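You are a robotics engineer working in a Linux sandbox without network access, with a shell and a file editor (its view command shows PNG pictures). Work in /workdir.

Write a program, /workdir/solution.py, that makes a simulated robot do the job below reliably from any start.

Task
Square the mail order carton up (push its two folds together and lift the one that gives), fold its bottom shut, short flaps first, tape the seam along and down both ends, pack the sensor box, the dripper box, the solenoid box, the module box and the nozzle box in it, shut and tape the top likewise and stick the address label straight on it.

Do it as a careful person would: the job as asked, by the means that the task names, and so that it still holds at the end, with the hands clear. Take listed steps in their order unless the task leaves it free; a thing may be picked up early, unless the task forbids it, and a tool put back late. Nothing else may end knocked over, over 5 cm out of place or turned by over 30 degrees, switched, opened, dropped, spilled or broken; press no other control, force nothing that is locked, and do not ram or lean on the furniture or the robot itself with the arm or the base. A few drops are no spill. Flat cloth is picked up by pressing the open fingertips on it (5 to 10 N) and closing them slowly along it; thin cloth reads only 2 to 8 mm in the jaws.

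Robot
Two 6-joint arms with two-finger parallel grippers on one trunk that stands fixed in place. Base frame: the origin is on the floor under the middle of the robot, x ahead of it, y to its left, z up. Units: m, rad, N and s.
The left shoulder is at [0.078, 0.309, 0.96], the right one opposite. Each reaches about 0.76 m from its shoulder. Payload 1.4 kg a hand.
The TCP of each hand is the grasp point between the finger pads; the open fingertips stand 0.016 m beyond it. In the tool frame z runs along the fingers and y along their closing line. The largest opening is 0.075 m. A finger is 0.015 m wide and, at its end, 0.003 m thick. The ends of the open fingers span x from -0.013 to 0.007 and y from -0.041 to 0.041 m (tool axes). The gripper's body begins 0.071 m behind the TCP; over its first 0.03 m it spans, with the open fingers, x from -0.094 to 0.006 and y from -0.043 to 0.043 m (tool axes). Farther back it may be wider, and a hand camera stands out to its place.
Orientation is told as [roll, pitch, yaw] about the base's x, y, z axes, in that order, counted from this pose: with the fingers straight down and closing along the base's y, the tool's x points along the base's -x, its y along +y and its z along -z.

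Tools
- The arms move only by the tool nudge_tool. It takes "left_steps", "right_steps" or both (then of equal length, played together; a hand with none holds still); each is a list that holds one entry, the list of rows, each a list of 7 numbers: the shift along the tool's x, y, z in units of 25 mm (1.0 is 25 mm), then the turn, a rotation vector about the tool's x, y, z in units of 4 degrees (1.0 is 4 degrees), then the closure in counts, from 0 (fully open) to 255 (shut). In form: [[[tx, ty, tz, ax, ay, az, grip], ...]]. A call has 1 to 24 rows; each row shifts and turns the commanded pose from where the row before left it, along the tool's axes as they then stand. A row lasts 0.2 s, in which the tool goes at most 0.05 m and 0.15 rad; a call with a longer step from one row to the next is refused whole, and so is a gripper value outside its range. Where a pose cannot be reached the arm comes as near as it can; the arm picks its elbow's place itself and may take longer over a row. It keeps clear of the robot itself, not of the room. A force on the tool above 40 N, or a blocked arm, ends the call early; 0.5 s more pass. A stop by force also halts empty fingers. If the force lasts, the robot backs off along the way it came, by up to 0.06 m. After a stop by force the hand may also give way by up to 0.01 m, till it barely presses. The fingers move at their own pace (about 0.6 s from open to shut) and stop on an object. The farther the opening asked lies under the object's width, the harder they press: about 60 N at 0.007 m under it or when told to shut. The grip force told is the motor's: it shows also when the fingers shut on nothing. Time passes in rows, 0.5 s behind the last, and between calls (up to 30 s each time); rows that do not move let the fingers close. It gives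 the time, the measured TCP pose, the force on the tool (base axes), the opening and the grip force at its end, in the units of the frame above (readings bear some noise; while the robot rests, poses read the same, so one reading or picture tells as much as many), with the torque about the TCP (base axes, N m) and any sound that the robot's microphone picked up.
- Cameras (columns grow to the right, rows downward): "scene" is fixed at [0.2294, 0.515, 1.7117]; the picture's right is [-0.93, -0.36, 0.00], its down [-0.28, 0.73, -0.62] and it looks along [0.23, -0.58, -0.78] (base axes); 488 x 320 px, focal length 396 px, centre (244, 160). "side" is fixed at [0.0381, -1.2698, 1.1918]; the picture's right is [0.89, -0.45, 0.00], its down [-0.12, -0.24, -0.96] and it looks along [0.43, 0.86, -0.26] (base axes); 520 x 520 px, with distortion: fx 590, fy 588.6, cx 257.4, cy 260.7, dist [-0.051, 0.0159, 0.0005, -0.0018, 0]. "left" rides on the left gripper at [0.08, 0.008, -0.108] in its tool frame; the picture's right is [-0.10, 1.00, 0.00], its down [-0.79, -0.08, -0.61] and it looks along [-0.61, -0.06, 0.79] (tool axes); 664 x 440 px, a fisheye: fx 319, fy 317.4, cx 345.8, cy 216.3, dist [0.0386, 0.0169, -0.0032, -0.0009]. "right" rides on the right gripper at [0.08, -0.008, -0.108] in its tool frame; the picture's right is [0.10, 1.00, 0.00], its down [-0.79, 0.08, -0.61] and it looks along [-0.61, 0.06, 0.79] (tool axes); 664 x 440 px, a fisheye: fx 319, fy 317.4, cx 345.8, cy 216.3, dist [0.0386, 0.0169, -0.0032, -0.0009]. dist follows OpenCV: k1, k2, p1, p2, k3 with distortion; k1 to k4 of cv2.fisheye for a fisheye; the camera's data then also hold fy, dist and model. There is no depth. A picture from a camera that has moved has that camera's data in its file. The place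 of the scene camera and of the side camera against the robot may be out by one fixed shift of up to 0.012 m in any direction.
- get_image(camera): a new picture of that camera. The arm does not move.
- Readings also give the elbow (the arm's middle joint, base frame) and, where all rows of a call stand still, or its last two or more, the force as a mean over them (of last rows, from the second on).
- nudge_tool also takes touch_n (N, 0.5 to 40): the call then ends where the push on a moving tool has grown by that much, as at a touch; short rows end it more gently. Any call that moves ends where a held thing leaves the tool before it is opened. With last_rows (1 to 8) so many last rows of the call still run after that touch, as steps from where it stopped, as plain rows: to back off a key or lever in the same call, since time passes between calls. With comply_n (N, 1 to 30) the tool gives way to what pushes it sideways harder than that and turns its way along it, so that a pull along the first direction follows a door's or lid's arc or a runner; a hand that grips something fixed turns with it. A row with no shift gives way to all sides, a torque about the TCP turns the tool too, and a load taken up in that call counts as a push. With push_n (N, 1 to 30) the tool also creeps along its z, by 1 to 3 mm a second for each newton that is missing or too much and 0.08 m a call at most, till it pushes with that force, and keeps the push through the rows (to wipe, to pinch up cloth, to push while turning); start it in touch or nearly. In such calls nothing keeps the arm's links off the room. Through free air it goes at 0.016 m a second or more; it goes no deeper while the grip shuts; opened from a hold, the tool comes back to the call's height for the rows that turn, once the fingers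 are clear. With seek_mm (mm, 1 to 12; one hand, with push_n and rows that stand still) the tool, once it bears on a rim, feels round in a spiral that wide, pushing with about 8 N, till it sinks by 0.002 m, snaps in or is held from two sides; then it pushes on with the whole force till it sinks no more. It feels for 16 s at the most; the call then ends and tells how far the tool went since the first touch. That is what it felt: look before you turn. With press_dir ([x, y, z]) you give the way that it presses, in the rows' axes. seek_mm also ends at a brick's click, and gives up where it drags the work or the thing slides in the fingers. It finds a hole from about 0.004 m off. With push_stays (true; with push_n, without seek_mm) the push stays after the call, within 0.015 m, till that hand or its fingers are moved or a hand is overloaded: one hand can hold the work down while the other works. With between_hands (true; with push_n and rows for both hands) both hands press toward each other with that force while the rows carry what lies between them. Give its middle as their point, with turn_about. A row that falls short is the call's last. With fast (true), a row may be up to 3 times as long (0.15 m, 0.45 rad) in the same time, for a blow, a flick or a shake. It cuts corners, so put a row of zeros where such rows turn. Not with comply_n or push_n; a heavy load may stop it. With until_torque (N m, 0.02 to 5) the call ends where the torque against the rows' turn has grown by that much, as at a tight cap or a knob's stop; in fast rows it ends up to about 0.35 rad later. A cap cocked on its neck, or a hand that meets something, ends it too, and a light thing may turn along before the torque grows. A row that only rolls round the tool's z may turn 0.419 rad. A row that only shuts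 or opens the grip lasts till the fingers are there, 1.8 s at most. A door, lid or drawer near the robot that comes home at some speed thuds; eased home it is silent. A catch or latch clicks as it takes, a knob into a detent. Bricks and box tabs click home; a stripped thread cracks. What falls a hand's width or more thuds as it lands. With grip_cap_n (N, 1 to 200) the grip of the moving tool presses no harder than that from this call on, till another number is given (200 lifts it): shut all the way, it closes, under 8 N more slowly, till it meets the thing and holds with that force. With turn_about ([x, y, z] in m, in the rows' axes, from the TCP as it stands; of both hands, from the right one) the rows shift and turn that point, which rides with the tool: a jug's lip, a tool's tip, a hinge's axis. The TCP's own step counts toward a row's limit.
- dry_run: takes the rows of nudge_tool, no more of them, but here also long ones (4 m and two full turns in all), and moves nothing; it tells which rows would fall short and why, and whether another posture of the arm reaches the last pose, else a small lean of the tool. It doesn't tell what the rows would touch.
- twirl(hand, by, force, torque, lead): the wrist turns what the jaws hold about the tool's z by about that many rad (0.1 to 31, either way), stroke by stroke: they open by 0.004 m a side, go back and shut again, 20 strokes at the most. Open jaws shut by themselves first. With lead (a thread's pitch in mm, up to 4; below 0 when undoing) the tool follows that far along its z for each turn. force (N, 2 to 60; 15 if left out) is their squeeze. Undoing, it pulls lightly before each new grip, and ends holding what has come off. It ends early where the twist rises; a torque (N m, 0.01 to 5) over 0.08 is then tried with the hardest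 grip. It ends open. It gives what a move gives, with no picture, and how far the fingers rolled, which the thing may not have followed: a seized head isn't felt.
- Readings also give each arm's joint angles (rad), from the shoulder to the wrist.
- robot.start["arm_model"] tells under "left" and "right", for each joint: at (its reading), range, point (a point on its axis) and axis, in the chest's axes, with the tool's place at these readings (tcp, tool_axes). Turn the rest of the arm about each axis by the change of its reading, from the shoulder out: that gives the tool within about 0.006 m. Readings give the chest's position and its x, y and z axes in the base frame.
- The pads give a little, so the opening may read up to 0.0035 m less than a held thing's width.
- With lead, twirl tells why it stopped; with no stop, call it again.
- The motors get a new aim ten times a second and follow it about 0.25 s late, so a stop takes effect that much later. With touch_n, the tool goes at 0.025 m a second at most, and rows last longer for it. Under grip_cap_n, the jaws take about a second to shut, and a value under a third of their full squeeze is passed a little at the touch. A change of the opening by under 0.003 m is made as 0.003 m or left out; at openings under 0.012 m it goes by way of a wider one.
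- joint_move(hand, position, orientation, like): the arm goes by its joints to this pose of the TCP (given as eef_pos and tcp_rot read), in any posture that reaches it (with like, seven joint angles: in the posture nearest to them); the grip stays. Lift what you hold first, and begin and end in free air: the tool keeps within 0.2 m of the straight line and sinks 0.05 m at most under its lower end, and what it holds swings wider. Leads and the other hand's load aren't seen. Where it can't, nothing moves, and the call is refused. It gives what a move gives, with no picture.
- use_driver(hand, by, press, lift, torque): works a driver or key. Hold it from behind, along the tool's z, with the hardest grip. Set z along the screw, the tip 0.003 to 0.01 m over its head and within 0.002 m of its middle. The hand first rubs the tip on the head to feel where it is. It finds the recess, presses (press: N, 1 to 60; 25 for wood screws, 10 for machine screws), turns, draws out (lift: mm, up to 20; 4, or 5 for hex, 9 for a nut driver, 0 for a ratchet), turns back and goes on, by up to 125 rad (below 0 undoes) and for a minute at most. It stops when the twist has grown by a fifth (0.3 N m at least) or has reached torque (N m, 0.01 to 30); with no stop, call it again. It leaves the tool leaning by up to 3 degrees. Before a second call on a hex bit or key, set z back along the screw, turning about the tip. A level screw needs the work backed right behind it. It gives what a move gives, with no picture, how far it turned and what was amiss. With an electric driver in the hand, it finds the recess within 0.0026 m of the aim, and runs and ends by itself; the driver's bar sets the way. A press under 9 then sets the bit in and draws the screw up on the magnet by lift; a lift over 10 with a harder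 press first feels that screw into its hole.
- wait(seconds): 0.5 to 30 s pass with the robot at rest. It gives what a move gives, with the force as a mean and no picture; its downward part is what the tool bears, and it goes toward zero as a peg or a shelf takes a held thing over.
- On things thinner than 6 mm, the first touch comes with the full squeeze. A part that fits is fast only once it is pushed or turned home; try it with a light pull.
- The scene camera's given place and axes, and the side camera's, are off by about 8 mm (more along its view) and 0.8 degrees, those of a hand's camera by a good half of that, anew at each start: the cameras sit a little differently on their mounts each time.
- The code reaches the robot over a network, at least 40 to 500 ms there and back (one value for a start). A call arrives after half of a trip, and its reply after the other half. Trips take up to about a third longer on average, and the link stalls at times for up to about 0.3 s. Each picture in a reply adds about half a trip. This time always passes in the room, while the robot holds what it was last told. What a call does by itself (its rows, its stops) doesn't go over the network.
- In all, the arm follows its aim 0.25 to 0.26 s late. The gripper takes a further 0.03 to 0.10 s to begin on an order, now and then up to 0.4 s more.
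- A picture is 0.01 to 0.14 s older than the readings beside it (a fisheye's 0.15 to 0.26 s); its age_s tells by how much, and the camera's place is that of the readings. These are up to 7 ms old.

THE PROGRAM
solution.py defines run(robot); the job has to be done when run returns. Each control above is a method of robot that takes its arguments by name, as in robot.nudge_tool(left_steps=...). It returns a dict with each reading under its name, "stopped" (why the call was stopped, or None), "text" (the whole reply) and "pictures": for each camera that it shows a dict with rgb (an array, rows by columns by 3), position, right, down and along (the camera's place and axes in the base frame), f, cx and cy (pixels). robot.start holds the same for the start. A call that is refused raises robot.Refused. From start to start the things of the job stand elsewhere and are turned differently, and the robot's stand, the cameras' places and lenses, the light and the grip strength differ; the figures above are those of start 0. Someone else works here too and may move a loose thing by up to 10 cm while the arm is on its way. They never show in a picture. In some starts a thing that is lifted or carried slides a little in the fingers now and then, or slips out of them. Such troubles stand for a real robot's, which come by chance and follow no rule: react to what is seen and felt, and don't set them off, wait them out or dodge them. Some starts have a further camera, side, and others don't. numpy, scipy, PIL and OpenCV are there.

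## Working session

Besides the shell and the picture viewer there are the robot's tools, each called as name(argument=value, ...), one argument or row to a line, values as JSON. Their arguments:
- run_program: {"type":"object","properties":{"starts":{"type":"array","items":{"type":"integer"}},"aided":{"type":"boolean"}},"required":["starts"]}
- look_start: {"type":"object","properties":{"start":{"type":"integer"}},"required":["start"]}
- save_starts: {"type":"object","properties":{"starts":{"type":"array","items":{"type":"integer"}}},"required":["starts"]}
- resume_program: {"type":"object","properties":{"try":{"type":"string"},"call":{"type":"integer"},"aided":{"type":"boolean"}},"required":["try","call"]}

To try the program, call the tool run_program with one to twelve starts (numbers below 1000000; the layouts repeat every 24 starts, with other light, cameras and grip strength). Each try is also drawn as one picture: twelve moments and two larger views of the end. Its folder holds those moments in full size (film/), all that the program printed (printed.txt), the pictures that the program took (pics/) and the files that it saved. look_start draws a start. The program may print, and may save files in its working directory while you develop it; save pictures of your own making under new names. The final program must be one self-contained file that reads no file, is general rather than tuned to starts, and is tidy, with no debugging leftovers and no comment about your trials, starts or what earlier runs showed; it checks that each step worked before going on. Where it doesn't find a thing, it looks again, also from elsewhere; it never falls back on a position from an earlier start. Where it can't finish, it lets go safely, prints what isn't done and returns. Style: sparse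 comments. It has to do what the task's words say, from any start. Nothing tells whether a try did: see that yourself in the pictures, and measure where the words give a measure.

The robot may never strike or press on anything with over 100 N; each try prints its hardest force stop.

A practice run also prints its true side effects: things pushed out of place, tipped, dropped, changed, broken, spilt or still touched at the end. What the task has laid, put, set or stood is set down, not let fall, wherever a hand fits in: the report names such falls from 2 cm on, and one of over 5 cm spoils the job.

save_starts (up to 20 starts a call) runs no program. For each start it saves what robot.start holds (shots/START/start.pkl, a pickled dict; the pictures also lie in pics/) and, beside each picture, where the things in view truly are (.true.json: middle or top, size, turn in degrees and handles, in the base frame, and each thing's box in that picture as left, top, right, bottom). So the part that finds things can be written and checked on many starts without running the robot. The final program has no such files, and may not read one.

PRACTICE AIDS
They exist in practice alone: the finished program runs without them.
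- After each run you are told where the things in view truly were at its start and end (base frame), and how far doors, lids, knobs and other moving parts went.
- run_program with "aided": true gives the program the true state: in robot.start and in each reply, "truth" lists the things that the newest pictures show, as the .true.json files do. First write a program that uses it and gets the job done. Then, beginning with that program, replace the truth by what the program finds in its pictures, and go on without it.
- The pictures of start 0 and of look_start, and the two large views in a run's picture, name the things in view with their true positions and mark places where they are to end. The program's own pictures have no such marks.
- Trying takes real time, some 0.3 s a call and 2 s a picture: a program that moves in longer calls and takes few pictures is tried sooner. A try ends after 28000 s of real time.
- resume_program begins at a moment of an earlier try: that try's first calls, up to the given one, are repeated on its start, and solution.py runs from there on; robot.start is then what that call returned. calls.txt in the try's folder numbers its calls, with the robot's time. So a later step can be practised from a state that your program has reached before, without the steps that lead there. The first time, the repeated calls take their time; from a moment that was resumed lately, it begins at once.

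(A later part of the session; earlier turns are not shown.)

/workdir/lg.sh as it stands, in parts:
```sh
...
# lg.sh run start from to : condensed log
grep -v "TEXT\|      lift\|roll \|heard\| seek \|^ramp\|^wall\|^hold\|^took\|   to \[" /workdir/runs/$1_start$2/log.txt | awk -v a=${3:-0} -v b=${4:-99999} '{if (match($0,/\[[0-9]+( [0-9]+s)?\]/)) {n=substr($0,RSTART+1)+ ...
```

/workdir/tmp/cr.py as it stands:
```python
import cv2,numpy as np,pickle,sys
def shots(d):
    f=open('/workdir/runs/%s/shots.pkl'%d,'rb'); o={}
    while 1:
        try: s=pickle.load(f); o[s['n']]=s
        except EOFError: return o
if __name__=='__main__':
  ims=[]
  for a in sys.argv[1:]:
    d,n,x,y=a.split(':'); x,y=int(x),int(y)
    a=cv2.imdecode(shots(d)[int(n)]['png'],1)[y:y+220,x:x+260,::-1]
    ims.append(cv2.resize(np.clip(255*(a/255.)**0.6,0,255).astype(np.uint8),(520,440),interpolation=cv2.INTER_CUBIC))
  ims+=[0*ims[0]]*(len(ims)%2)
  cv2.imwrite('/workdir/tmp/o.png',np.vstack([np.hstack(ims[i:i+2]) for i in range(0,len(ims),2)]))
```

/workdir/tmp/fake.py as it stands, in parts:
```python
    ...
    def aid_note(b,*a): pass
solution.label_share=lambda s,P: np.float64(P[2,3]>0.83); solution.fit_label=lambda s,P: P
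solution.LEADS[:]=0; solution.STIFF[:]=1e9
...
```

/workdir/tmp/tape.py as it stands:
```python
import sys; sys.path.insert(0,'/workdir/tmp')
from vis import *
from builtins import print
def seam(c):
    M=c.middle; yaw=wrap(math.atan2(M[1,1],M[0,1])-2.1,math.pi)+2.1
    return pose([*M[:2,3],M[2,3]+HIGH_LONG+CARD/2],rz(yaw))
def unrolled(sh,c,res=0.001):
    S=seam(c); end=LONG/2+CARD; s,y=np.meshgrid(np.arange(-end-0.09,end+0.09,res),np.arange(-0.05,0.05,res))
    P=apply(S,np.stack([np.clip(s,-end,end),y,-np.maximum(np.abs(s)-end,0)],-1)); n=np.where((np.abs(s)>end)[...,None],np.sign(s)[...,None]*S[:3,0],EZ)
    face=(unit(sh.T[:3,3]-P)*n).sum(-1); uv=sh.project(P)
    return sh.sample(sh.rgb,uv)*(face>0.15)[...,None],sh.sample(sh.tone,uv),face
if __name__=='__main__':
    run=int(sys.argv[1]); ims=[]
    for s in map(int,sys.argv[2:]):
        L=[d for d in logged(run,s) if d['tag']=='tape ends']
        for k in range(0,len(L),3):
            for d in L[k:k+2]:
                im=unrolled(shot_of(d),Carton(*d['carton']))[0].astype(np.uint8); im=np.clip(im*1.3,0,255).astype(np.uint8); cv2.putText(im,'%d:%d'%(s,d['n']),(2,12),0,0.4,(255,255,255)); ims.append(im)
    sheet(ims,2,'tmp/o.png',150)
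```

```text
truly, parts that move: mail order carton left bottom flap turns from 90 (shut) to 0 (open) degrees: 0 at the start, 0 to 152.5 on the way, 89.7 at the end; mail order carton front bottom flap turns from 90 (shut) to 0 (open) degrees: 0 at the start, -0.8 to 90.3 on the way, 90 at the end; mail order carton left wall turns from 90 (shut) to 0 (open) degrees: 2 at the start, 2 to 135 on the way, 90.6 at the end; mail order carton left top flap turns from 90 (shut) to 0 (open) degrees: 0 at the start, -0.1 to 156.6 on the way, 94.1 at the end; mail order carton front top flap turns from 90 (shut) to 0 (open) degrees: 0 at the start, -0.4 to 90.3 on the way, 88.4 at the end; mail order carton back bottom flap turns from 90 (shut) to 0 (open) degrees: 0 at the start, -2.5 to 90.3 on the way, 90 at the end; mail order carton back wall turns from 90 (shut) to 0 (open) degrees: 178 at the start, 45 to 178 on the way, 89.4 at the end; mail order carton right bottom flap turns from 90 (shut) to 0 (open) degrees: -0 at the start, -0 to 147.7 on the way, 89.7 at the end

start 81: the program ran to its end; ended at 1699 s after 940 calls; force stops 0; side effects: none; picture: runs/101_start81/film.png
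truly, at the start (base frame, m): mail order carton middle [0.501, -0.16, 0.742], turned -116.0 degrees; sensor box middle [0.504, 0.069, 0.76], turned -71.0 degrees; mail order carton inside top [0.461, -0.141, 0.828], turned -116.0 degrees; dripper box middle [0.329, 0.141, 0.757], turned 96.0 degrees; solenoid box middle [0.597, 0.243, 0.76], turned -109.0 degrees; module box middle [0.413, 0.103, 0.756], turned -74.0 degrees; nozzle box middle [0.513, 0.246, 0.755], turned -175.0 degrees; address label middle [0.625, 0.104, 0.815], turned -109.0 degrees; mail order carton back bottom flap middle [0.343, -0.273, 0.752], turned to 0.0 degrees (shut 90.0, open 0.0); mail order carton front bottom flap middle [0.417, -0.12, 0.742], turned to 0.0 degrees (shut 90.0, open 0.0); mail order carton left bottom flap middle [0.436, -0.09, 0.749], turned to 0.0 degrees (shut 90.0, open 0.0); mail order carton right bottom flap middle [0.331, -0.306, 0.745], turned to -0.0 degrees (shut 90.0, open 0.0); mail order carton back wall middle [0.428, -0.313, 0.752], turned to 178.0 degrees (shut 90.0, open 0.0); mail order carton left wall middle [0.517, -0.129, 0.749], turned to 2.0 degrees (shut 90.0, open 0.0); mail order carton right wall middle [0.412, -0.345, 0.745], turned to 2.0 degrees (shut 90.0, open 0.0); mail order carton back top flap middle [0.512, -0.354, 0.752], turned to 0.0 degrees (shut 90.0, open 0.0)
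truly, at the end (base frame, m): mail order carton middle [0.522, -0.071, 0.792], turned -29.0 degrees; sensor box middle [0.522, -0.203, 0.767], turned -30.0 degrees; mail order carton inside top [0.48, -0.148, 0.748], turned -29.0 degrees; dripper box middle [0.527, -0.206, 0.805], turned 149.0 degrees; solenoid box middle [0.569, -0.155, 0.799], turned 148.0 degrees; module box middle [0.574, -0.16, 0.763], turned -30.0 degrees; nozzle box middle [0.497, -0.12, 0.758], turned 151.0 degrees; address label middle [0.467, -0.184, 0.845], turned -118.0 degrees; red tape gun middle [0.463, -0.557, 0.769], turned 12.0 degrees; mail order carton back wall middle [0.437, -0.223, 0.792], turned to 89.5 degrees (shut 90.0, open 0.0); mail order carton back top flap middle [0.458, -0.185, 0.843], turned to 90.2 degrees (shut 90.0, open 0.0); mail order carton left top flap middle [0.41, -0.11, 0.837], turned to 92.7 degrees (shut 90.0, open 0.0); mail order carton back bottom flap middle [0.458, -0.185, 0.742], turned to 90.0 degrees (shut 90.0, open 0.0); mail order carton right top flap middle [0.549, -0.184, 0.839], turned to 89.9 degrees (shut 90.0, open 0.0); mail order carton left wall middle [0.372, -0.089, 0.792], turned to 90.5 degrees (shut 90.0, open 0.0); mail order carton front top flap middle [0.501, -0.109, 0.843], turned to 90.2 degrees (shut 90.0, open 0.0)
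truly, parts that move: mail order carton back bottom flap turns from 90 (shut) to 0 (open) degrees: 0 at the start, -2.6 to 90.3 on the way, 90 at the end; mail order carton front bottom flap turns from 90 (shut) to 0 (open) degrees: 0 at the start, -1.5 to 90.3 on the way, 90 at the end; mail order carton left bottom flap turns from 90 (shut) to 0 (open) degrees: 0 at the start, 0 to 147.9 on the way, 89.7 at the end; mail order carton right bottom flap turns from 90 (shut) to 0 (open) degrees: -0 at the start, -0 to 147.8 on the way, 89.7 at the end; mail order carton back wall turns from 90 (shut) to 0 (open) degrees: 178 at the start, 45 to 178 on the way, 89.5 at the end; mail order carton left wall turns from 90 (shut) to 0 (open) degrees: 2 at the start, 2 to 92.4 on the way, 90.5 at the end; mail order carton right wall turns from 90 (shut) to 0 (open) degrees: 2 at the start, 2 to 135 on the way, 90.5 at the end; mail order carton back top flap turns from 90 (shut) to 0 (open) degrees: 0 at the start, -2.5 to 90.3 on the way, 90.2 at the end

start 84: the program ran to its end; ended at 1804 s after 924 calls; force stops 0; side effects: none; picture: runs/101_start84/film.png
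truly, at the start (base frame, m): mail order carton middle [0.473, -0.06, 0.742], turned -77.0 degrees; sensor box middle [0.603, 0.275, 0.76], turned 82.0 degrees; mail order carton inside top [0.43, -0.071, 0.828], turned -77.0 degrees; dripper box middle [0.364, 0.375, 0.757], turned -4.0 degrees; solenoid box middle [0.399, 0.25, 0.76], turned 49.0 degrees; module box middle [0.4, 0.146, 0.756], turned -112.0 degrees; nozzle box middle [0.315, 0.138, 0.755], turned -149.0 degrees; address label middle [0.643, 0.14, 0.815], turned -84.0 degrees; mail order carton left bottom flap middle [0.378, -0.047, 0.749], turned to 0.0 degrees (shut 90.0, open 0.0); mail order carton front bottom flap middle [0.382, -0.082, 0.742], turned to 0.0 degrees (shut 90.0, open 0.0); mail order carton left wall middle [0.465, -0.026, 0.749], turned to 2.0 degrees (shut 90.0, open 0.0); mail order carton back bottom flap middle [0.421, -0.247, 0.752], turned to 0.0 degrees (shut 90.0, open 0.0); mail order carton left top flap middle [0.553, -0.005, 0.749], turned to 0.0 degrees (shut 90.0, open 0.0); mail order carton right bottom flap middle [0.433, -0.28, 0.745], turned to -0.0 degrees (shut 90.0, open 0.0); mail order carton front top flap middle [0.565, -0.039, 0.742], turned to 0.0 degrees (shut 90.0, open 0.0); mail order carton back wall middle [0.512, -0.226, 0.752], turned to 178.0 degrees (shut 90.0, open 0.0)
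truly, at the end (base frame, m): mail order carton middle [0.513, -0.066, 0.792], turned -27.0 degrees; sensor box middle [0.522, -0.204, 0.767], turned -26.0 degrees; mail order carton inside top [0.473, -0.143, 0.748], turned -27.0 degrees; dripper box middle [0.527, -0.204, 0.805], turned -27.0 degrees; solenoid box middle [0.563, -0.15, 0.799], turned -26.0 degrees; module box middle [0.567, -0.155, 0.763], turned 152.0 degrees; nozzle box middle [0.492, -0.118, 0.759], turned 155.0 degrees; address label middle [0.464, -0.18, 0.845], turned -117.0 degrees; mail order carton back wall middle [0.434, -0.22, 0.792], turned to 90.0 degrees (shut 90.0, open 0.0); mail order carton back top flap middle [0.454, -0.182, 0.843], turned to 90.2 degrees (shut 90.0, open 0.0); red tape gun middle [0.56, -0.415, 0.769], turned 23.0 degrees; mail order carton left top flap middle [0.403, -0.107, 0.834], turned to 96.5 degrees (shut 90.0, open 0.0); mail order carton back bottom flap middle [0.453, -0.182, 0.742], turned to 90.0 degrees (shut 90.0, open 0.0)
truly, parts that move: mail order carton left bottom flap turns from 90 (shut) to 0 (open) degrees: 0 at the start, 0 to 154.3 on the way, 89.7 at the end; mail order carton front bottom flap turns from 90 (shut) to 0 (open) degrees: 0 at the start, -3.5 to 90.3 on the way, 90 at the end; mail order carton left wall turns from 90 (shut) to 0 (open) degrees: 2 at the start, 2 to 135 on the way, 90 at the end; mail order carton back bottom flap turns from 90 (shut) to 0 (open) degrees: 0 at the start, -3.2 to 90.3 on the way, 90 at the end; mail order carton left top flap turns from 90 (shut) to 0 (open) degrees: 0 at the start, 0 to 160.6 on the way, 96.5 at the end; mail order carton right bottom flap turns from 90 (shut) to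 0 (open) degrees: -0 at the start, -0 to 136.5 on the way, 89.7 at the end; mail order carton front top flap turns from 90 (shut) to 0 (open) degrees: 0 at the start, -0.4 to 90.3 on the way, 90.2 at the end; mail order carton back wall turns from 90 (shut) to 0 (open) degrees: 178 at the start, 45 to 178 on the way, 90 at the end

start 86: the program ran to its end; ended at 1893 s after 973 calls; force stops 0; side effects: none; picture: runs/101_start86/film.png
truly, at the start (base frame, m): mail order carton middle [0.53, -0.195, 0.742], turned -90.0 degrees; sensor box middle [0.597, -0.019, 0.76], turned 143.0 degrees; mail order carton inside top [0.485, -0.195, 0.828], turned -90.0 degrees; dripper box middle [0.555, 0.136, 0.757], turned 66.0 degrees; solenoid box middle [0.408, 0.181, 0.76], turned 1.0 degrees; module box middle [0.447, 0.038, 0.756], turned 82.0 degrees; nozzle box middle [0.713, 0.147, 0.755], turned 14.0 degrees; address label middle [0.705, 0.045, 0.815], turned -90.0 degrees; mail order carton left bottom flap middle [0.44, -0.16, 0.749], turned to 0.0 degrees (shut 90.0, open 0.0); mail order carton front bottom flap middle [0.436, -0.195, 0.742], turned to 0.0 degrees (shut 90.0, open 0.0); mail order carton back bottom flap middle [0.436, -0.365, 0.752], turned to 0.0 degrees (shut 90.0, open 0.0); mail order carton left wall middle [0.53, -0.16, 0.749], turned to 2.0 degrees (shut 90.0, open 0.0); mail order carton right bottom flap middle [0.44, -0.4, 0.745], turned to -0.0 degrees (shut 90.0, open 0.0); mail order carton back wall middle [0.53, -0.365, 0.752], turned to 178.0 degrees (shut 90.0, open 0.0); mail order carton left top flap middle [0.62, -0.16, 0.749], turned to 0.0 degrees (shut 90.0, open 0.0); mail order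 carton right wall middle [0.53, -0.4, 0.745], turned to 2.0 degrees (shut 90.0, open 0.0)
truly, at the end (base frame, m): mail order carton middle [0.505, -0.059, 0.792], turned -26.0 degrees; sensor box middle [0.512, -0.198, 0.767], turned 153.0 degrees; mail order carton inside top [0.466, -0.136, 0.748], turned -26.0 degrees; dripper box middle [0.516, -0.196, 0.805], turned -25.0 degrees; solenoid box middle [0.556, -0.143, 0.799], turned -27.0 degrees; module box middle [0.56, -0.147, 0.763], turned 152.0 degrees; nozzle box middle [0.483, -0.108, 0.758], turned -28.0 degrees; address label middle [0.459, -0.169, 0.845], turned -115.0 degrees; mail order carton back wall middle [0.426, -0.214, 0.792], turned to 89.6 degrees (shut 90.0, open 0.0); mail order carton back top flap middle [0.445, -0.175, 0.843], turned to 90.2 degrees (shut 90.0, open 0.0); mail order carton left top flap middle [0.394, -0.101, 0.834], turned to 97.2 degrees (shut 90.0, open 0.0); mail order carton back bottom flap middle [0.445, -0.175, 0.742], turned to 90.0 degrees (shut 90.0, open 0.0); mail order carton right top flap middle [0.536, -0.171, 0.839], turned to 89.9 degrees (shut 90.0, open 0.0); red tape gun middle [0.568, -0.612, 0.769], turned 10.0 degrees; mail order carton left wall middle [0.356, -0.082, 0.792], turned to 90.4 degrees (shut 90.0, open 0.0); mail order carton front top flap middle [0.485, -0.097, 0.843], turned to 90.2 degrees (shut 90.0, open 0.0)
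truly, parts that move: mail order carton left bottom flap turns from 90 (shut) to 0 (open) degrees: 0 at the start, -0.1 to 153.8 on the way, 89.7 at the end; mail order carton front bottom flap turns from 90 (shut) to 0 (open) degrees: 0 at the start, -0.8 to 90.3 on the way, 90 at the end; mail order carton back bottom flap turns from 90 (shut) to 0 (open) degrees: 0 at the start, -2.5 to 90.3 on the way, 90 at the end; mail order carton left wall turns from 90 (shut) to 0 (open) degrees: 2 at the start, 2 to 92.7 on the way, 90.4 at the end; mail order carton right bottom flap turns from 90 (shut) to 0 (open) degrees: -0 at the start, -0 to 140.6 on the way, 89.7 at the end; mail order carton back wall turns from 90 (shut) to 0 (open) degrees: 178 at the start, 45 to 178 on the way, 89.6 at the end; mail order carton left top flap turns from 90 (shut) to 0 (open) degrees: 0 at the start, 0 to 161.5 on the way, 97.2 at the end; mail order carton right wall turns from 90 (shut) to 0 (open) degrees: 2 at the start, 2 to 135 on the way, 90.4 at the end

start 88: the program ran to its end; ended at 1828 s after 933 calls; force stops 0; side effects: none; picture: runs/101_start88/film.png
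truly, at the start (base frame, m): mail order carton middle [0.48, -0.045, 0.742], turned -90.0 degrees; sensor box middle [0.536, 0.272, 0.76], turned -73.0 degrees; mail order carton inside top [0.435, -0.045, 0.828], turned -90.0 degrees; dripper box middle [0.669, 0.073, 0.757], turned -47.0 degrees; solenoid box middle [0.408, 0.206, 0.76], turned -150.0 degrees; module box middle [0.475, 0.117, 0.756], turned 7.0 degrees; nozzle box middle [0.451, 0.353, 0.755], turned 1.0 degrees; address label middle [0.655, 0.195, 0.815], turned -90.0 degrees; mail order carton front bottom flap middle [0.386, -0.045, 0.742], turned to 0.0 degrees (shut 90.0, open 0.0); mail order carton left bottom flap middle [0.39, -0.01, 0.749], turned to 0.0 degrees (shut 90.0, open 0.0); mail order carton back bottom flap middle [0.386, -0.215, 0.752], turned to 0.0 degrees (shut 90.0, open 0.0); mail order carton right bottom flap middle [0.39, -0.25, 0.745], turned to -0.0 degrees (shut 90.0, open 0.0); mail order carton left wall middle [0.48, -0.01, 0.749], turned to 2.0 degrees (shut 90.0, open 0.0); mail order carton back wall middle [0.48, -0.215, 0.752], turned to 178.0 degrees (shut 90.0, open 0.0); mail order carton right wall middle [0.48, -0.25, 0.745], turned to 2.0 degrees (shut 90.0, open 0.0); mail order carton left top flap middle [0.57, -0.01, 0.749], turned to 0.0 degrees (shut 90.0, open 0.0)
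truly, at the end (base frame, m): mail order carton middle [0.523, -0.071, 0.792], turned -30.0 degrees; sensor box middle [0.524, -0.207, 0.767], turned -31.0 degrees; mail order carton inside top [0.479, -0.146, 0.748], turned -30.0 degrees; dripper box middle [0.525, -0.208, 0.805], turned -31.0 degrees; solenoid box middle [0.564, -0.153, 0.799], turned 148.0 degrees; module box middle [0.572, -0.157, 0.763], turned 149.0 degrees; nozzle box middle [0.496, -0.118, 0.759], turned -29.0 degrees; address label middle [0.469, -0.18, 0.845], turned -119.0 degrees; mail order carton back wall middle [0.434, -0.22, 0.792], turned to 89.6 degrees (shut 90.0, open 0.0); red tape gun middle [0.52, -0.464, 0.769], turned 11.0 degrees; mail order carton back top flap middle [0.456, -0.183, 0.843], turned to 90.2 degrees (shut 90.0, open 0.0); mail order carton left top flap middle [0.41, -0.106, 0.833], turned to 98.0 degrees (shut 90.0, open 0.0); mail order carton back bottom flap middle [0.456, -0.183, 0.742], turned to 90.0 degrees (shut 90.0, open 0.0); mail order carton right top flap middle [0.547, -0.185, 0.839], turned to 90.0 degrees (shut 90.0, open 0.0); mail order carton left wall middle [0.373, -0.084, 0.792], turned to 90.4 degrees (shut 90.0, open 0.0); mail order carton front top flap middle [0.501, -0.108, 0.843], turned to 90.2 degrees (shut 90.0, open 0.0)
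truly, parts that move: mail order carton front bottom flap turns from 90 (shut) to 0 (open) degrees: 0 at the start, -3.7 to 90.3 on the way, 90 at the end; mail order carton left bottom flap turns from 90 (shut) to 0 (open) degrees: 0 at the start, 0 to 150.5 on the way, 89.7 at the end; mail order carton back bottom flap turns from 90 (shut) to 0 (open) degrees: 0 at the start, -3 to 90.3 on the way, 90 at the end; mail order carton right bottom flap turns from 90 (shut) to 0 (open) degrees: -0 at the start, -0 to 146.5 on the way, 89.7 at the end; mail order carton left wall turns from 90 (shut) to 0 (open) degrees: 2 at the start, 2 to 94.5 on the way, 90.4 at the end; mail order carton back wall turns from 90 (shut) to 0 (open) degrees: 178 at the start, 45 to 178 on the way, 89.6 at the end; mail order carton right wall turns from 90 (shut) to 0 (open) degrees: 2 at the start, 2 to 135 on the way, 90.4 at the end; mail order carton left top flap turns from 90 (shut) to 0 (open) degrees: 0 at the start, 0 to 162.6 on the way, 98 at the end

start 89: the program ran to its end; ended at 1742 s after 963 calls; force stops 1, the hardest at 40 N; side effects: none; picture: runs/101_start89/film.png
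truly, at the start (base frame, m): sensor box middle [0.565, 0.118, 0.76], turned -178.0 degrees; mail order carton inside top [0.435, -0.195, 0.828], turned -90.0 degrees; dripper box middle [0.408, 0.2, 0.757], turned -5.0 degrees; solenoid box middle [0.455, 0.027, 0.76], turned 90.0 degrees; module box middle [0.361, 0.03, 0.756], turned -30.0 degrees; nozzle box middle [0.344, 0.11, 0.755], turned 38.0 degrees; address label middle [0.655, 0.045, 0.815], turned -90.0 degrees; mail order carton left bottom flap middle [0.39, -0.16, 0.749], turned to 0.0 degrees (shut 90.0, open 0.0); mail order carton front bottom flap middle [0.386, -0.195, 0.742], turned to 0.0 degrees (shut 90.0, open 0.0); mail order carton left wall middle [0.48, -0.16, 0.749], turned to 2.0 degrees (shut 90.0, open 0.0); mail order carton back bottom flap middle [0.386, -0.365, 0.752], turned to 0.0 degrees (shut 90.0, open 0.0); mail order carton left top flap middle [0.57, -0.16, 0.749], turned to 0.0 degrees (shut 90.0, open 0.0); mail order carton back wall middle [0.48, -0.365, 0.752], turned to 178.0 degrees (shut 90.0, open 0.0); mail order carton front top flap middle [0.574, -0.195, 0.742], turned to 0.0 degrees (shut 90.0, open 0.0); mail order carton right bottom flap middle [0.39, -0.4, 0.745], turned to -0.0 degrees (shut 90.0, open 0.0); mail order carton right wall middle [0.48, -0.4, 0.745], turned to 2.0 degrees (shut 90.0, open 0.0)
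truly, at the end (base frame, m): mail order carton middle [0.512, -0.065, 0.792], turned -33.0 degrees; sensor box middle [0.503, -0.201, 0.767], turned 147.0 degrees; mail order carton inside top [0.464, -0.138, 0.748], turned -33.0 degrees; dripper box middle [0.506, -0.202, 0.805], turned -33.0 degrees; solenoid box middle [0.552, -0.156, 0.799], turned 145.0 degrees; module box middle [0.554, -0.161, 0.763], turned -34.0 degrees; nozzle box middle [0.486, -0.113, 0.758], turned -35.0 degrees; address label middle [0.453, -0.169, 0.845], turned -123.0 degrees
truly, parts that move: mail order carton left bottom flap turns from 90 (shut) to 0 (open) degrees: 0 at the start, 0 to 154.7 on the way, 89.7 at the end; mail order carton front bottom flap turns from 90 (shut) to 0 (open) degrees: 0 at the start, -1.8 to 90.4 on the way, 90 at the end; mail order carton left wall turns from 90 (shut) to 0 (open) degrees: 2 at the start, 2 to 135 on the way, 89.9 at the end; mail order carton back bottom flap turns from 90 (shut) to 0 (open) degrees: 0 at the start, -2.4 to 90.4 on the way, 90 at the end; mail order carton left top flap turns from 90 (shut) to 0 (open) degrees: 0 at the start, -0.2 to 159.5 on the way, 95.8 at the end; mail order carton back wall turns from 90 (shut) to 0 (open) degrees: 178 at the start, 45 to 178 on the way, 90.1 at the end; mail order carton front top flap turns from 90 (shut) to 0 (open) degrees: 0 at the start, -0.4 to 90.3 on the way, 90.2 at the end; mail order carton right bottom flap turns from 90 (shut) to 0 (open) degrees: -0 at the start, -1.5 to 142.5 on the way, 89.7 at the end
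```

```bash
cd /workdir && cat > ov.sh <<'E'
#!/bin/bash
for d in $(ls -d runs/$1_start* | sort -t t -k3 -n); do echo "${d#*_start}: $(tail -1 $d/log.txt | cut -c5-22) $(grep -h "^Couldn\|^Gave\|^Not done\|Traceback" $d/log.txt | sed "s/Couldn't //" | sort | uniq -c | sed 's/  */ /g' | tr '\n' ';')"; done
E
chmod +x ov.sh; ./ov.sh 101; grep -h "^label gap\|^label fit\|^label left" runs/101_start*/log.txt | sed 's/np.float64//; s/  */ /g; s/\(0\.[0-9]\{4\}\)[0-9]*/\1/g; s/label //' | tr '\n' ' '; echo; grep -h -B4 "passed its limit" runs/101_start89/log.txt | cut -c1-220; python3 tmp/tape.py 101 72 74 75 76 77 79 80 81 84 86 88 89
```

```text
72: t 1862 cpu 52 tape  1 take the label: it has stayed on the feeder;
74: t 1929 cpu 47 tape 
75: t 2179 cpu 52 tape  2 take the label: it has stayed on the feeder;
76: t 2131 cpu 52 tape  1 pack the solenoid box: a move was stopped;
77: t 1708 cpu 50 tape 
79: t 1700 cpu 49 tape 
80: t 2123 cpu 56 tape  1 make room: the solenoid isn't where it was; 1 stick the label on: the left arm's place is taken;
81: t 1699 cpu 51 tape  1 make room: a move was stopped;
84: t 1804 cpu 50 tape  1 stick the label on: the left arm's place is taken;
86: t 1892 cpu 51 tape  1 stick the label on: the left arm's place is taken;
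88: t 1828 cpu 50 tape 
89: t 1742 cpu 53 tape  1 pack the sensor box: the sensor isn't where it was; 1 slide the flat carton into reach: a move was stopped; 1 square the carton up: the fold doesn't give;
fit [-11. -2. 4. 0. 0. -10.] gap 0.0 0.0089 left on feeder [(1.0)] fit [-2. -1. 1. 0. 0. -4.] gap 0.0 0.0108 left on feeder [(0.12)] fit [-9. -1. 2. 0. 0. 2.] gap 0.0006 0.0013 left on feeder [(0.0)] fit [-4. -1. 3. 0. 0. -6.] gap 0.0 0.0044 left on feeder [(0.99)] fit [-4. -1. 3. 0. 0. -3.] gap 0.0 0.0088 left on feeder [(1.0)] fit [-0. 0. -1. 0. 0. -2.] gap 0.0 0.0144 left on feeder [(0.11)] fit [ 0. -0. -1. 0. 0. -7.] gap 0.0 0.0031 left on feeder [(0.11)] fit [-7. -0. -0. 0. 0. -0.] gap 0.0001 0.0101 left on feeder [(0.11)] fit [-7. 1. 2. 0. 0. -4.] gap 0.0005 0.0028 left on feeder [(0.11)] fit [-4. 1. 2. 0. 0. -1.] gap 0.0004 0.0022 left on feeder [(0.1)] fit [-0. 0. -0. 0. 0. 1.] gap 0.0003 0.0046 left on feeder [(0.12)] fit [-6. 1. 3. 0. 0. -6.] gap 0.0008 0.0009 left on feeder [(0.07)] fit [-6. -1. -1. 0. 0. 1.] gap 0.0 0.0024 left on feeder [(0.11)] fit [-7. 2. 4. 0. 0. 0.] gap 0.0006 0.0036 left on feeder [(0.11)] fit [-2. 1. 2. 0. 0. 1.] gap 0.0002 0.0037 left on feeder [(0.11)] 
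      creep [-5 15  0] [ 4  9 -2]
      creep [6 3 0] [-3  0 -1]
      creep [-6  2  0] [ 2 -3 -2]
      [176] TEXT stops so far: 1, the hardest at 40 N
      [176] TEXT stopped in row 6 (left hand): the force on the tool passed its limit at 40 N (the readings are from after the stop); the commanded pose is now the measured one
stopped: stopped in row 6 (left hand): the force on the tool passed its limit at 40 N (the readings are from after the stop); the commanded pose is now the measured one [] [('left', array([-0.76,  1.18, -0.56, -1.42, -0.
```

View /workdir/tmp/o.png

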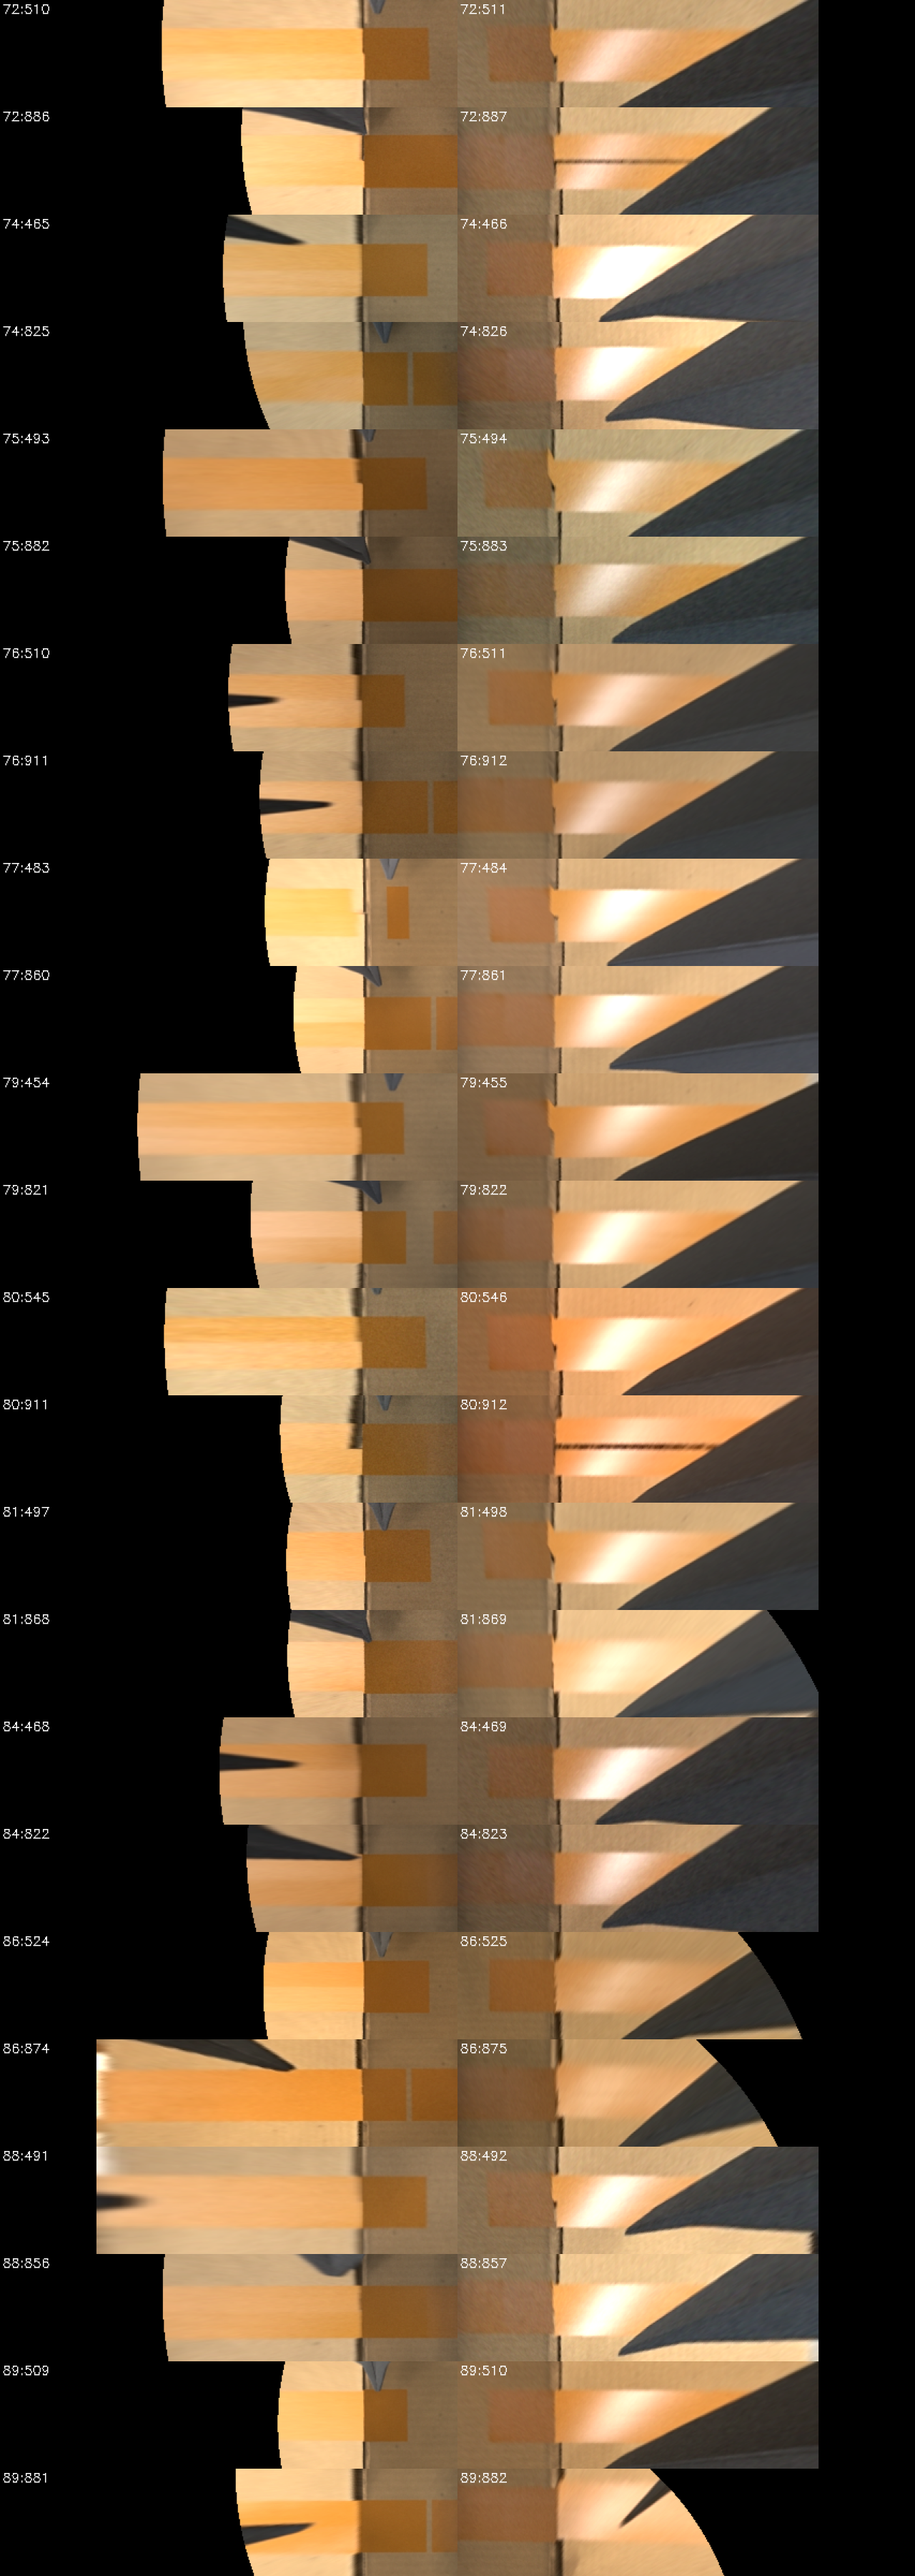

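```bash
cd /workdir && for s in 72 75 84; do n=$(grep -n "== take the label" runs/101_start$s/log.txt | head -1 | cut -d: -f1); sed -n "$n,\$p" runs/101_start$s/log.txt | grep -v "TEXT\|draw back\| see up\|look things\|confirm\|^hold\|END\|The carton" | sed 's/  */ /g; s/99999[0-9]*//g; s/00000[0-9]*//g' | cut -c1-150 | head -32; done; sed -n 60,104p src/arm.py; sed -n 129,160p src/arm.py; sed -n 186,232p src/arm.py;  python3 tmp/cr.py 101_start77:483:200:60 101_start77:860:200:60
```

```text
[905 1717s] == take the label
 [908] seek feeder [0.696 0.046 0.815] | share 1.01 err 6 mm 0 deg
label [ 0.47 -0.12 -0.47] 1.0 0.0 29. -1.0
 [913] glance feeder [0.696 0.046 0.815] | share 0.86 err 6 mm 1 deg moved 6
label fit [-11. -2. 4. 0. 0. -10.]
label gap 0.0 0.008988325832541893
label left on feeder [np.float64(1.0)]
Couldn't take the label: it has stayed on the feeder
[935 1762s] == take the label
 astray 936 left [0.017 0.02 ] [-0.021 -0.033 0.016 0.02 -0.005 0.001] [-9.9 4.8 -2.1]
 [940] seek feeder [0.697 0.045 0.815] | share 0.79 err 5 mm 0 deg
label [ 0.47 -0.12 -0.47] 1.0 0.0 29. -1.0
 [946] glance feeder [0.697 0.045 0.815] | share 0.66 err 4 mm 0 deg moved 5
label fit [-2. -1. 1. 0. 0. -4.]
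label gap 0.0 0.010888842329090593
label left on feeder [np.float64(0.12)]
 [959] label held label off [-6. 11. 65.]
[959 1793s] == stick the label on
label on carton [0.78 0.89 0.8 ]
[903 1901s] == take the label
 [909] seek feeder [ 0.703 -0.012 0.815] | share 0.66 err 2 mm 1 deg
label [ 0.46 -0.13 -0.59] 1.0 0.0 29. -1.0
 [916] glance feeder [ 0.703 -0.012 0.815] | share 1.07 err 2 mm 1 deg moved 2
label fit [-4. -1. 3. 0. 0. -6.]
label gap 0.0 0.004458305431096791
label left on feeder [np.float64(0.99)]
Couldn't take the label: it has stayed on the feeder
[939 1970s] == take the label
 [944] seek feeder [ 0.703 -0.012 0.815] | share 1.04 err 2 mm 1 deg
label [ 0.46 -0.13 -0.59] 1.0 0.0 29. -1.0
 [953] glance feeder [ 0.703 -0.012 0.815] | share 1.09 err 1 mm 1 deg moved 2
label fit [-4. -1. 3. 0. 0. -3.]
label gap 0.0 0.008875066762378021
label left on feeder [np.float64(1.0)]
Couldn't take the label: it has stayed on the feeder
 astray 971 left [0.014 0.061] [-0.004 0.041 -0.015 0.03 -0.022 0.008] [-0.3 1.1 -2.6]
[979 2044s] == take the label
 [984] seek feeder [ 0.705 -0.014 0.815] | share 0.96 err 3 mm 2 deg
label [ 0.46 -0.13 -0.59] 1.0 0.0 29. -1.0
 [993] glance feeder [ 0.705 -0.014 0.815] | share 0.83 err 7 mm 0 deg moved 3
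label fit [-0. 0. -1. 0. 0. -2.]
label gap 0.0 0.01443272881123646
label left on feeder [np.float64(0.11)]
 [1006] label held label off [-4. 10. 64.]
[1006 2094s] == stick the label on
label on carton [0.8 0.8 0.89]
[845 1653s] == take the label
 [848] seek feeder [0.653 0.138 0.815] | share 1.05 err 2 mm 1 deg
label [ 0.47 -0.13 -0.51] 1.0 0.0 10.0 1.0
 [854] glance feeder [0.653 0.138 0.815] | share 1.05 err 2 mm 1 deg moved 2
label fit [-6. 1. 3. 0. 0. -6.]
label gap 0.0008 0.0009466636823992426
label left on feeder [np.float64(0.07)]
 [866] label held label off [ -2. -12. 62.]
[866 1680s] == stick the label on
Couldn't stick the label on: the left arm's place is taken
[888 1720s] == stick the label on
label on carton [0.89 0.98 0.89]
        self.point = TIP * EZ
        self.q = self.q_cmd = self.wanted = self.goal = None
        self.synced = False
        self.play, self.way = np.zeros(6), np.zeros(6, int)
        self.leads = LEADS.copy()
        self.force = np.zeros(3)

    def read(self, reply):
        q = joints_of(self.hand, reply[self.hand + "_joint angles"])
        if self.q is not None:
            self.play = np.clip(self.play + (q - self.q) / 0.004, -1, 1)
        self.q = q
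        self.gap = reply[self.hand + "_finger_gap"]
        self.force = np.array(reply[self.hand + "_contact_force"])

    def state(self):
        return self.q, weight_torques(self.hand, self.q, self.load) + self.push_torques(self.q), self.play

    def push_torques(self, q):
        if self.push is None:
            return 0.0
        pts, axes, T = chain(self.hand, q)
        return load_torques(pts, axes, T[..., :3, 3] + T[..., :3, :3] @ self.point, -self.push)

    def at(self, q):
        return true_pose(self.hand, self.cal, q, weight_torques(self.hand, q, self.load), 0.0)

    @property
    def T(self):
        return true_pose(self.hand, self.cal, *self.state())

    @property
    def tip(self):
        return apply(self.T, self.point)

    @property
    def mount(self):
        return camera_mount(self.hand) @ small(self.cal[6:12])

    def release(self):
        self.load = self.holds = self.held = None

    def heading(self, p):
        return math.atan2(p[1] - self.base[1], p[0] - self.base[0])

    def commands(self, qs):
        """Motor aims that lead the wanted joint path by the friction's lag and by the give under load and push."""
        qs = np.array(qs)
        leads, here = [], self.q
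        for q in qs:
            moves = np.abs(q - here) > FINE
            self.way = np.where(moves, np.sign(q - here), self.way).astype(int)
            here = np.where(moves, q, here)
            leads.append(self.leads[self.way, np.arange(6)])
        self.wanted = qs[-1]
        return np.clip(qs + leads - self.sag(qs), Q_LO + 0.005, Q_HI - 0.005)

    def learn(self, gain):
        """Corrects the leads by what a move through free air has left over."""
        self.leads[self.way, np.arange(6)] += gain * np.clip(self.wanted - self.q, -0.02, 0.02)
        self.leads = np.clip(self.leads, LEADS - 0.025, LEADS + 0.025)

    @property
    def astray(self):
        return bool(np.any(np.array(apart(fk(self.hand, self.wanted), fk(self.hand, self.q))) > [0.017, 0.06]))

    @property
    def miss(self):
        return norm(apply(self.T, self.point) - apply(self.goal, self.point))


def closure(gap):
    return float(np.clip(255 * (1 - gap / 0.075), 0, 255))


def between_joints(a, b, t):
    return a + (b - a) * t
    def read(self, reply):
        for arm in self.arms:
            arm.read(reply)
        self.heard.update(re.findall(r"\b(?:rip|snap|thud)\b", reply.get("text", "")))
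        return reply

    def sync(self, arm):
        """Sets the motors' aim to where the arm is."""
        arm.push, arm.wanted = None, np.clip(arm.q, Q_LO + 0.01, Q_HI - 0.01)
        T = fk(arm.hand, arm.wanted - arm.sag(arm.wanted))
        angles = Rot.from_matrix(T[:3, :3] @ DOWN).as_euler("xyz")
        try:
            self.read(self.link.joint_move(hand=arm.hand, position=T[:3, 3].tolist(), orientation=angles.tolist()))
            arm.q_cmd, arm.synced = ik(arm.hand, T)[0], True
        except self.link.Refused:
            print('   sync refused')  #dev
            arm.q_cmd, arm.synced = arm.q, False
        arm.goal = arm.T

    def play(self, paths, hold=1, grips=None):
        """Plays joint paths of equal length, one entry a row."""
        aims = {arm: np.vstack([arm.q_cmd, arm.commands(qs)]) for arm, qs in paths.items()}
        count = len(next(iter(aims.values())))
        parts = np.ones(count - 1)
        for arm, qs in aims.items():
            T = fk(arm.hand, qs)
            D = inv(T[:-1]) @ T[1:]
            parts = np.maximum(parts, np.ceil(np.maximum(norm(D[:, :3, 3]) / 0.044, norm(logr(D[:, :3, :3])) / 0.13)))
        at = np.r_[np.concatenate([i + np.arange(n) / n for i, n in enumerate(parts)]), [count - 1] * (hold + 1)]
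        rows = {}
        for arm, qs in aims.items():
            aims[arm] = np.array([np.interp(at, np.arange(count), joint) for joint in qs.T]).T
            T = fk(arm.hand, aims[arm])
            D = inv(T[:-1]) @ T[1:]
            rows[arm] = np.c_[D[:, :3, 3] / 0.025, logr(D[:, :3, :3]) / (4 * D2R), np.full(len(D), arm.grip)]
            if grips and arm in grips:
                rows[arm][-hold - 2:, 6] = arm.grip = closure(grips[arm])
        for k in range(0, len(at) - 1, 24):
            reply = self.read(self.link.nudge_tool(**{a.hand + "_steps": [rows[a][k:k + 24].tolist()] for a in rows}))
            for arm in rows:
                arm.q_cmd = aims[arm][k + 1:k + 25][-1]
            if reply["stopped"] or "short" in reply["text"]:
                print("stopped:", reply["stopped"], [l[:200] for l in reply["text"].split("\n") if "short" in l], [(a.hand, a.q.round(2), a.force) for a in rows])  #dev
                for arm in self.arms:
                    self.sync(arm)
                raise Failed("a move was stopped")
```

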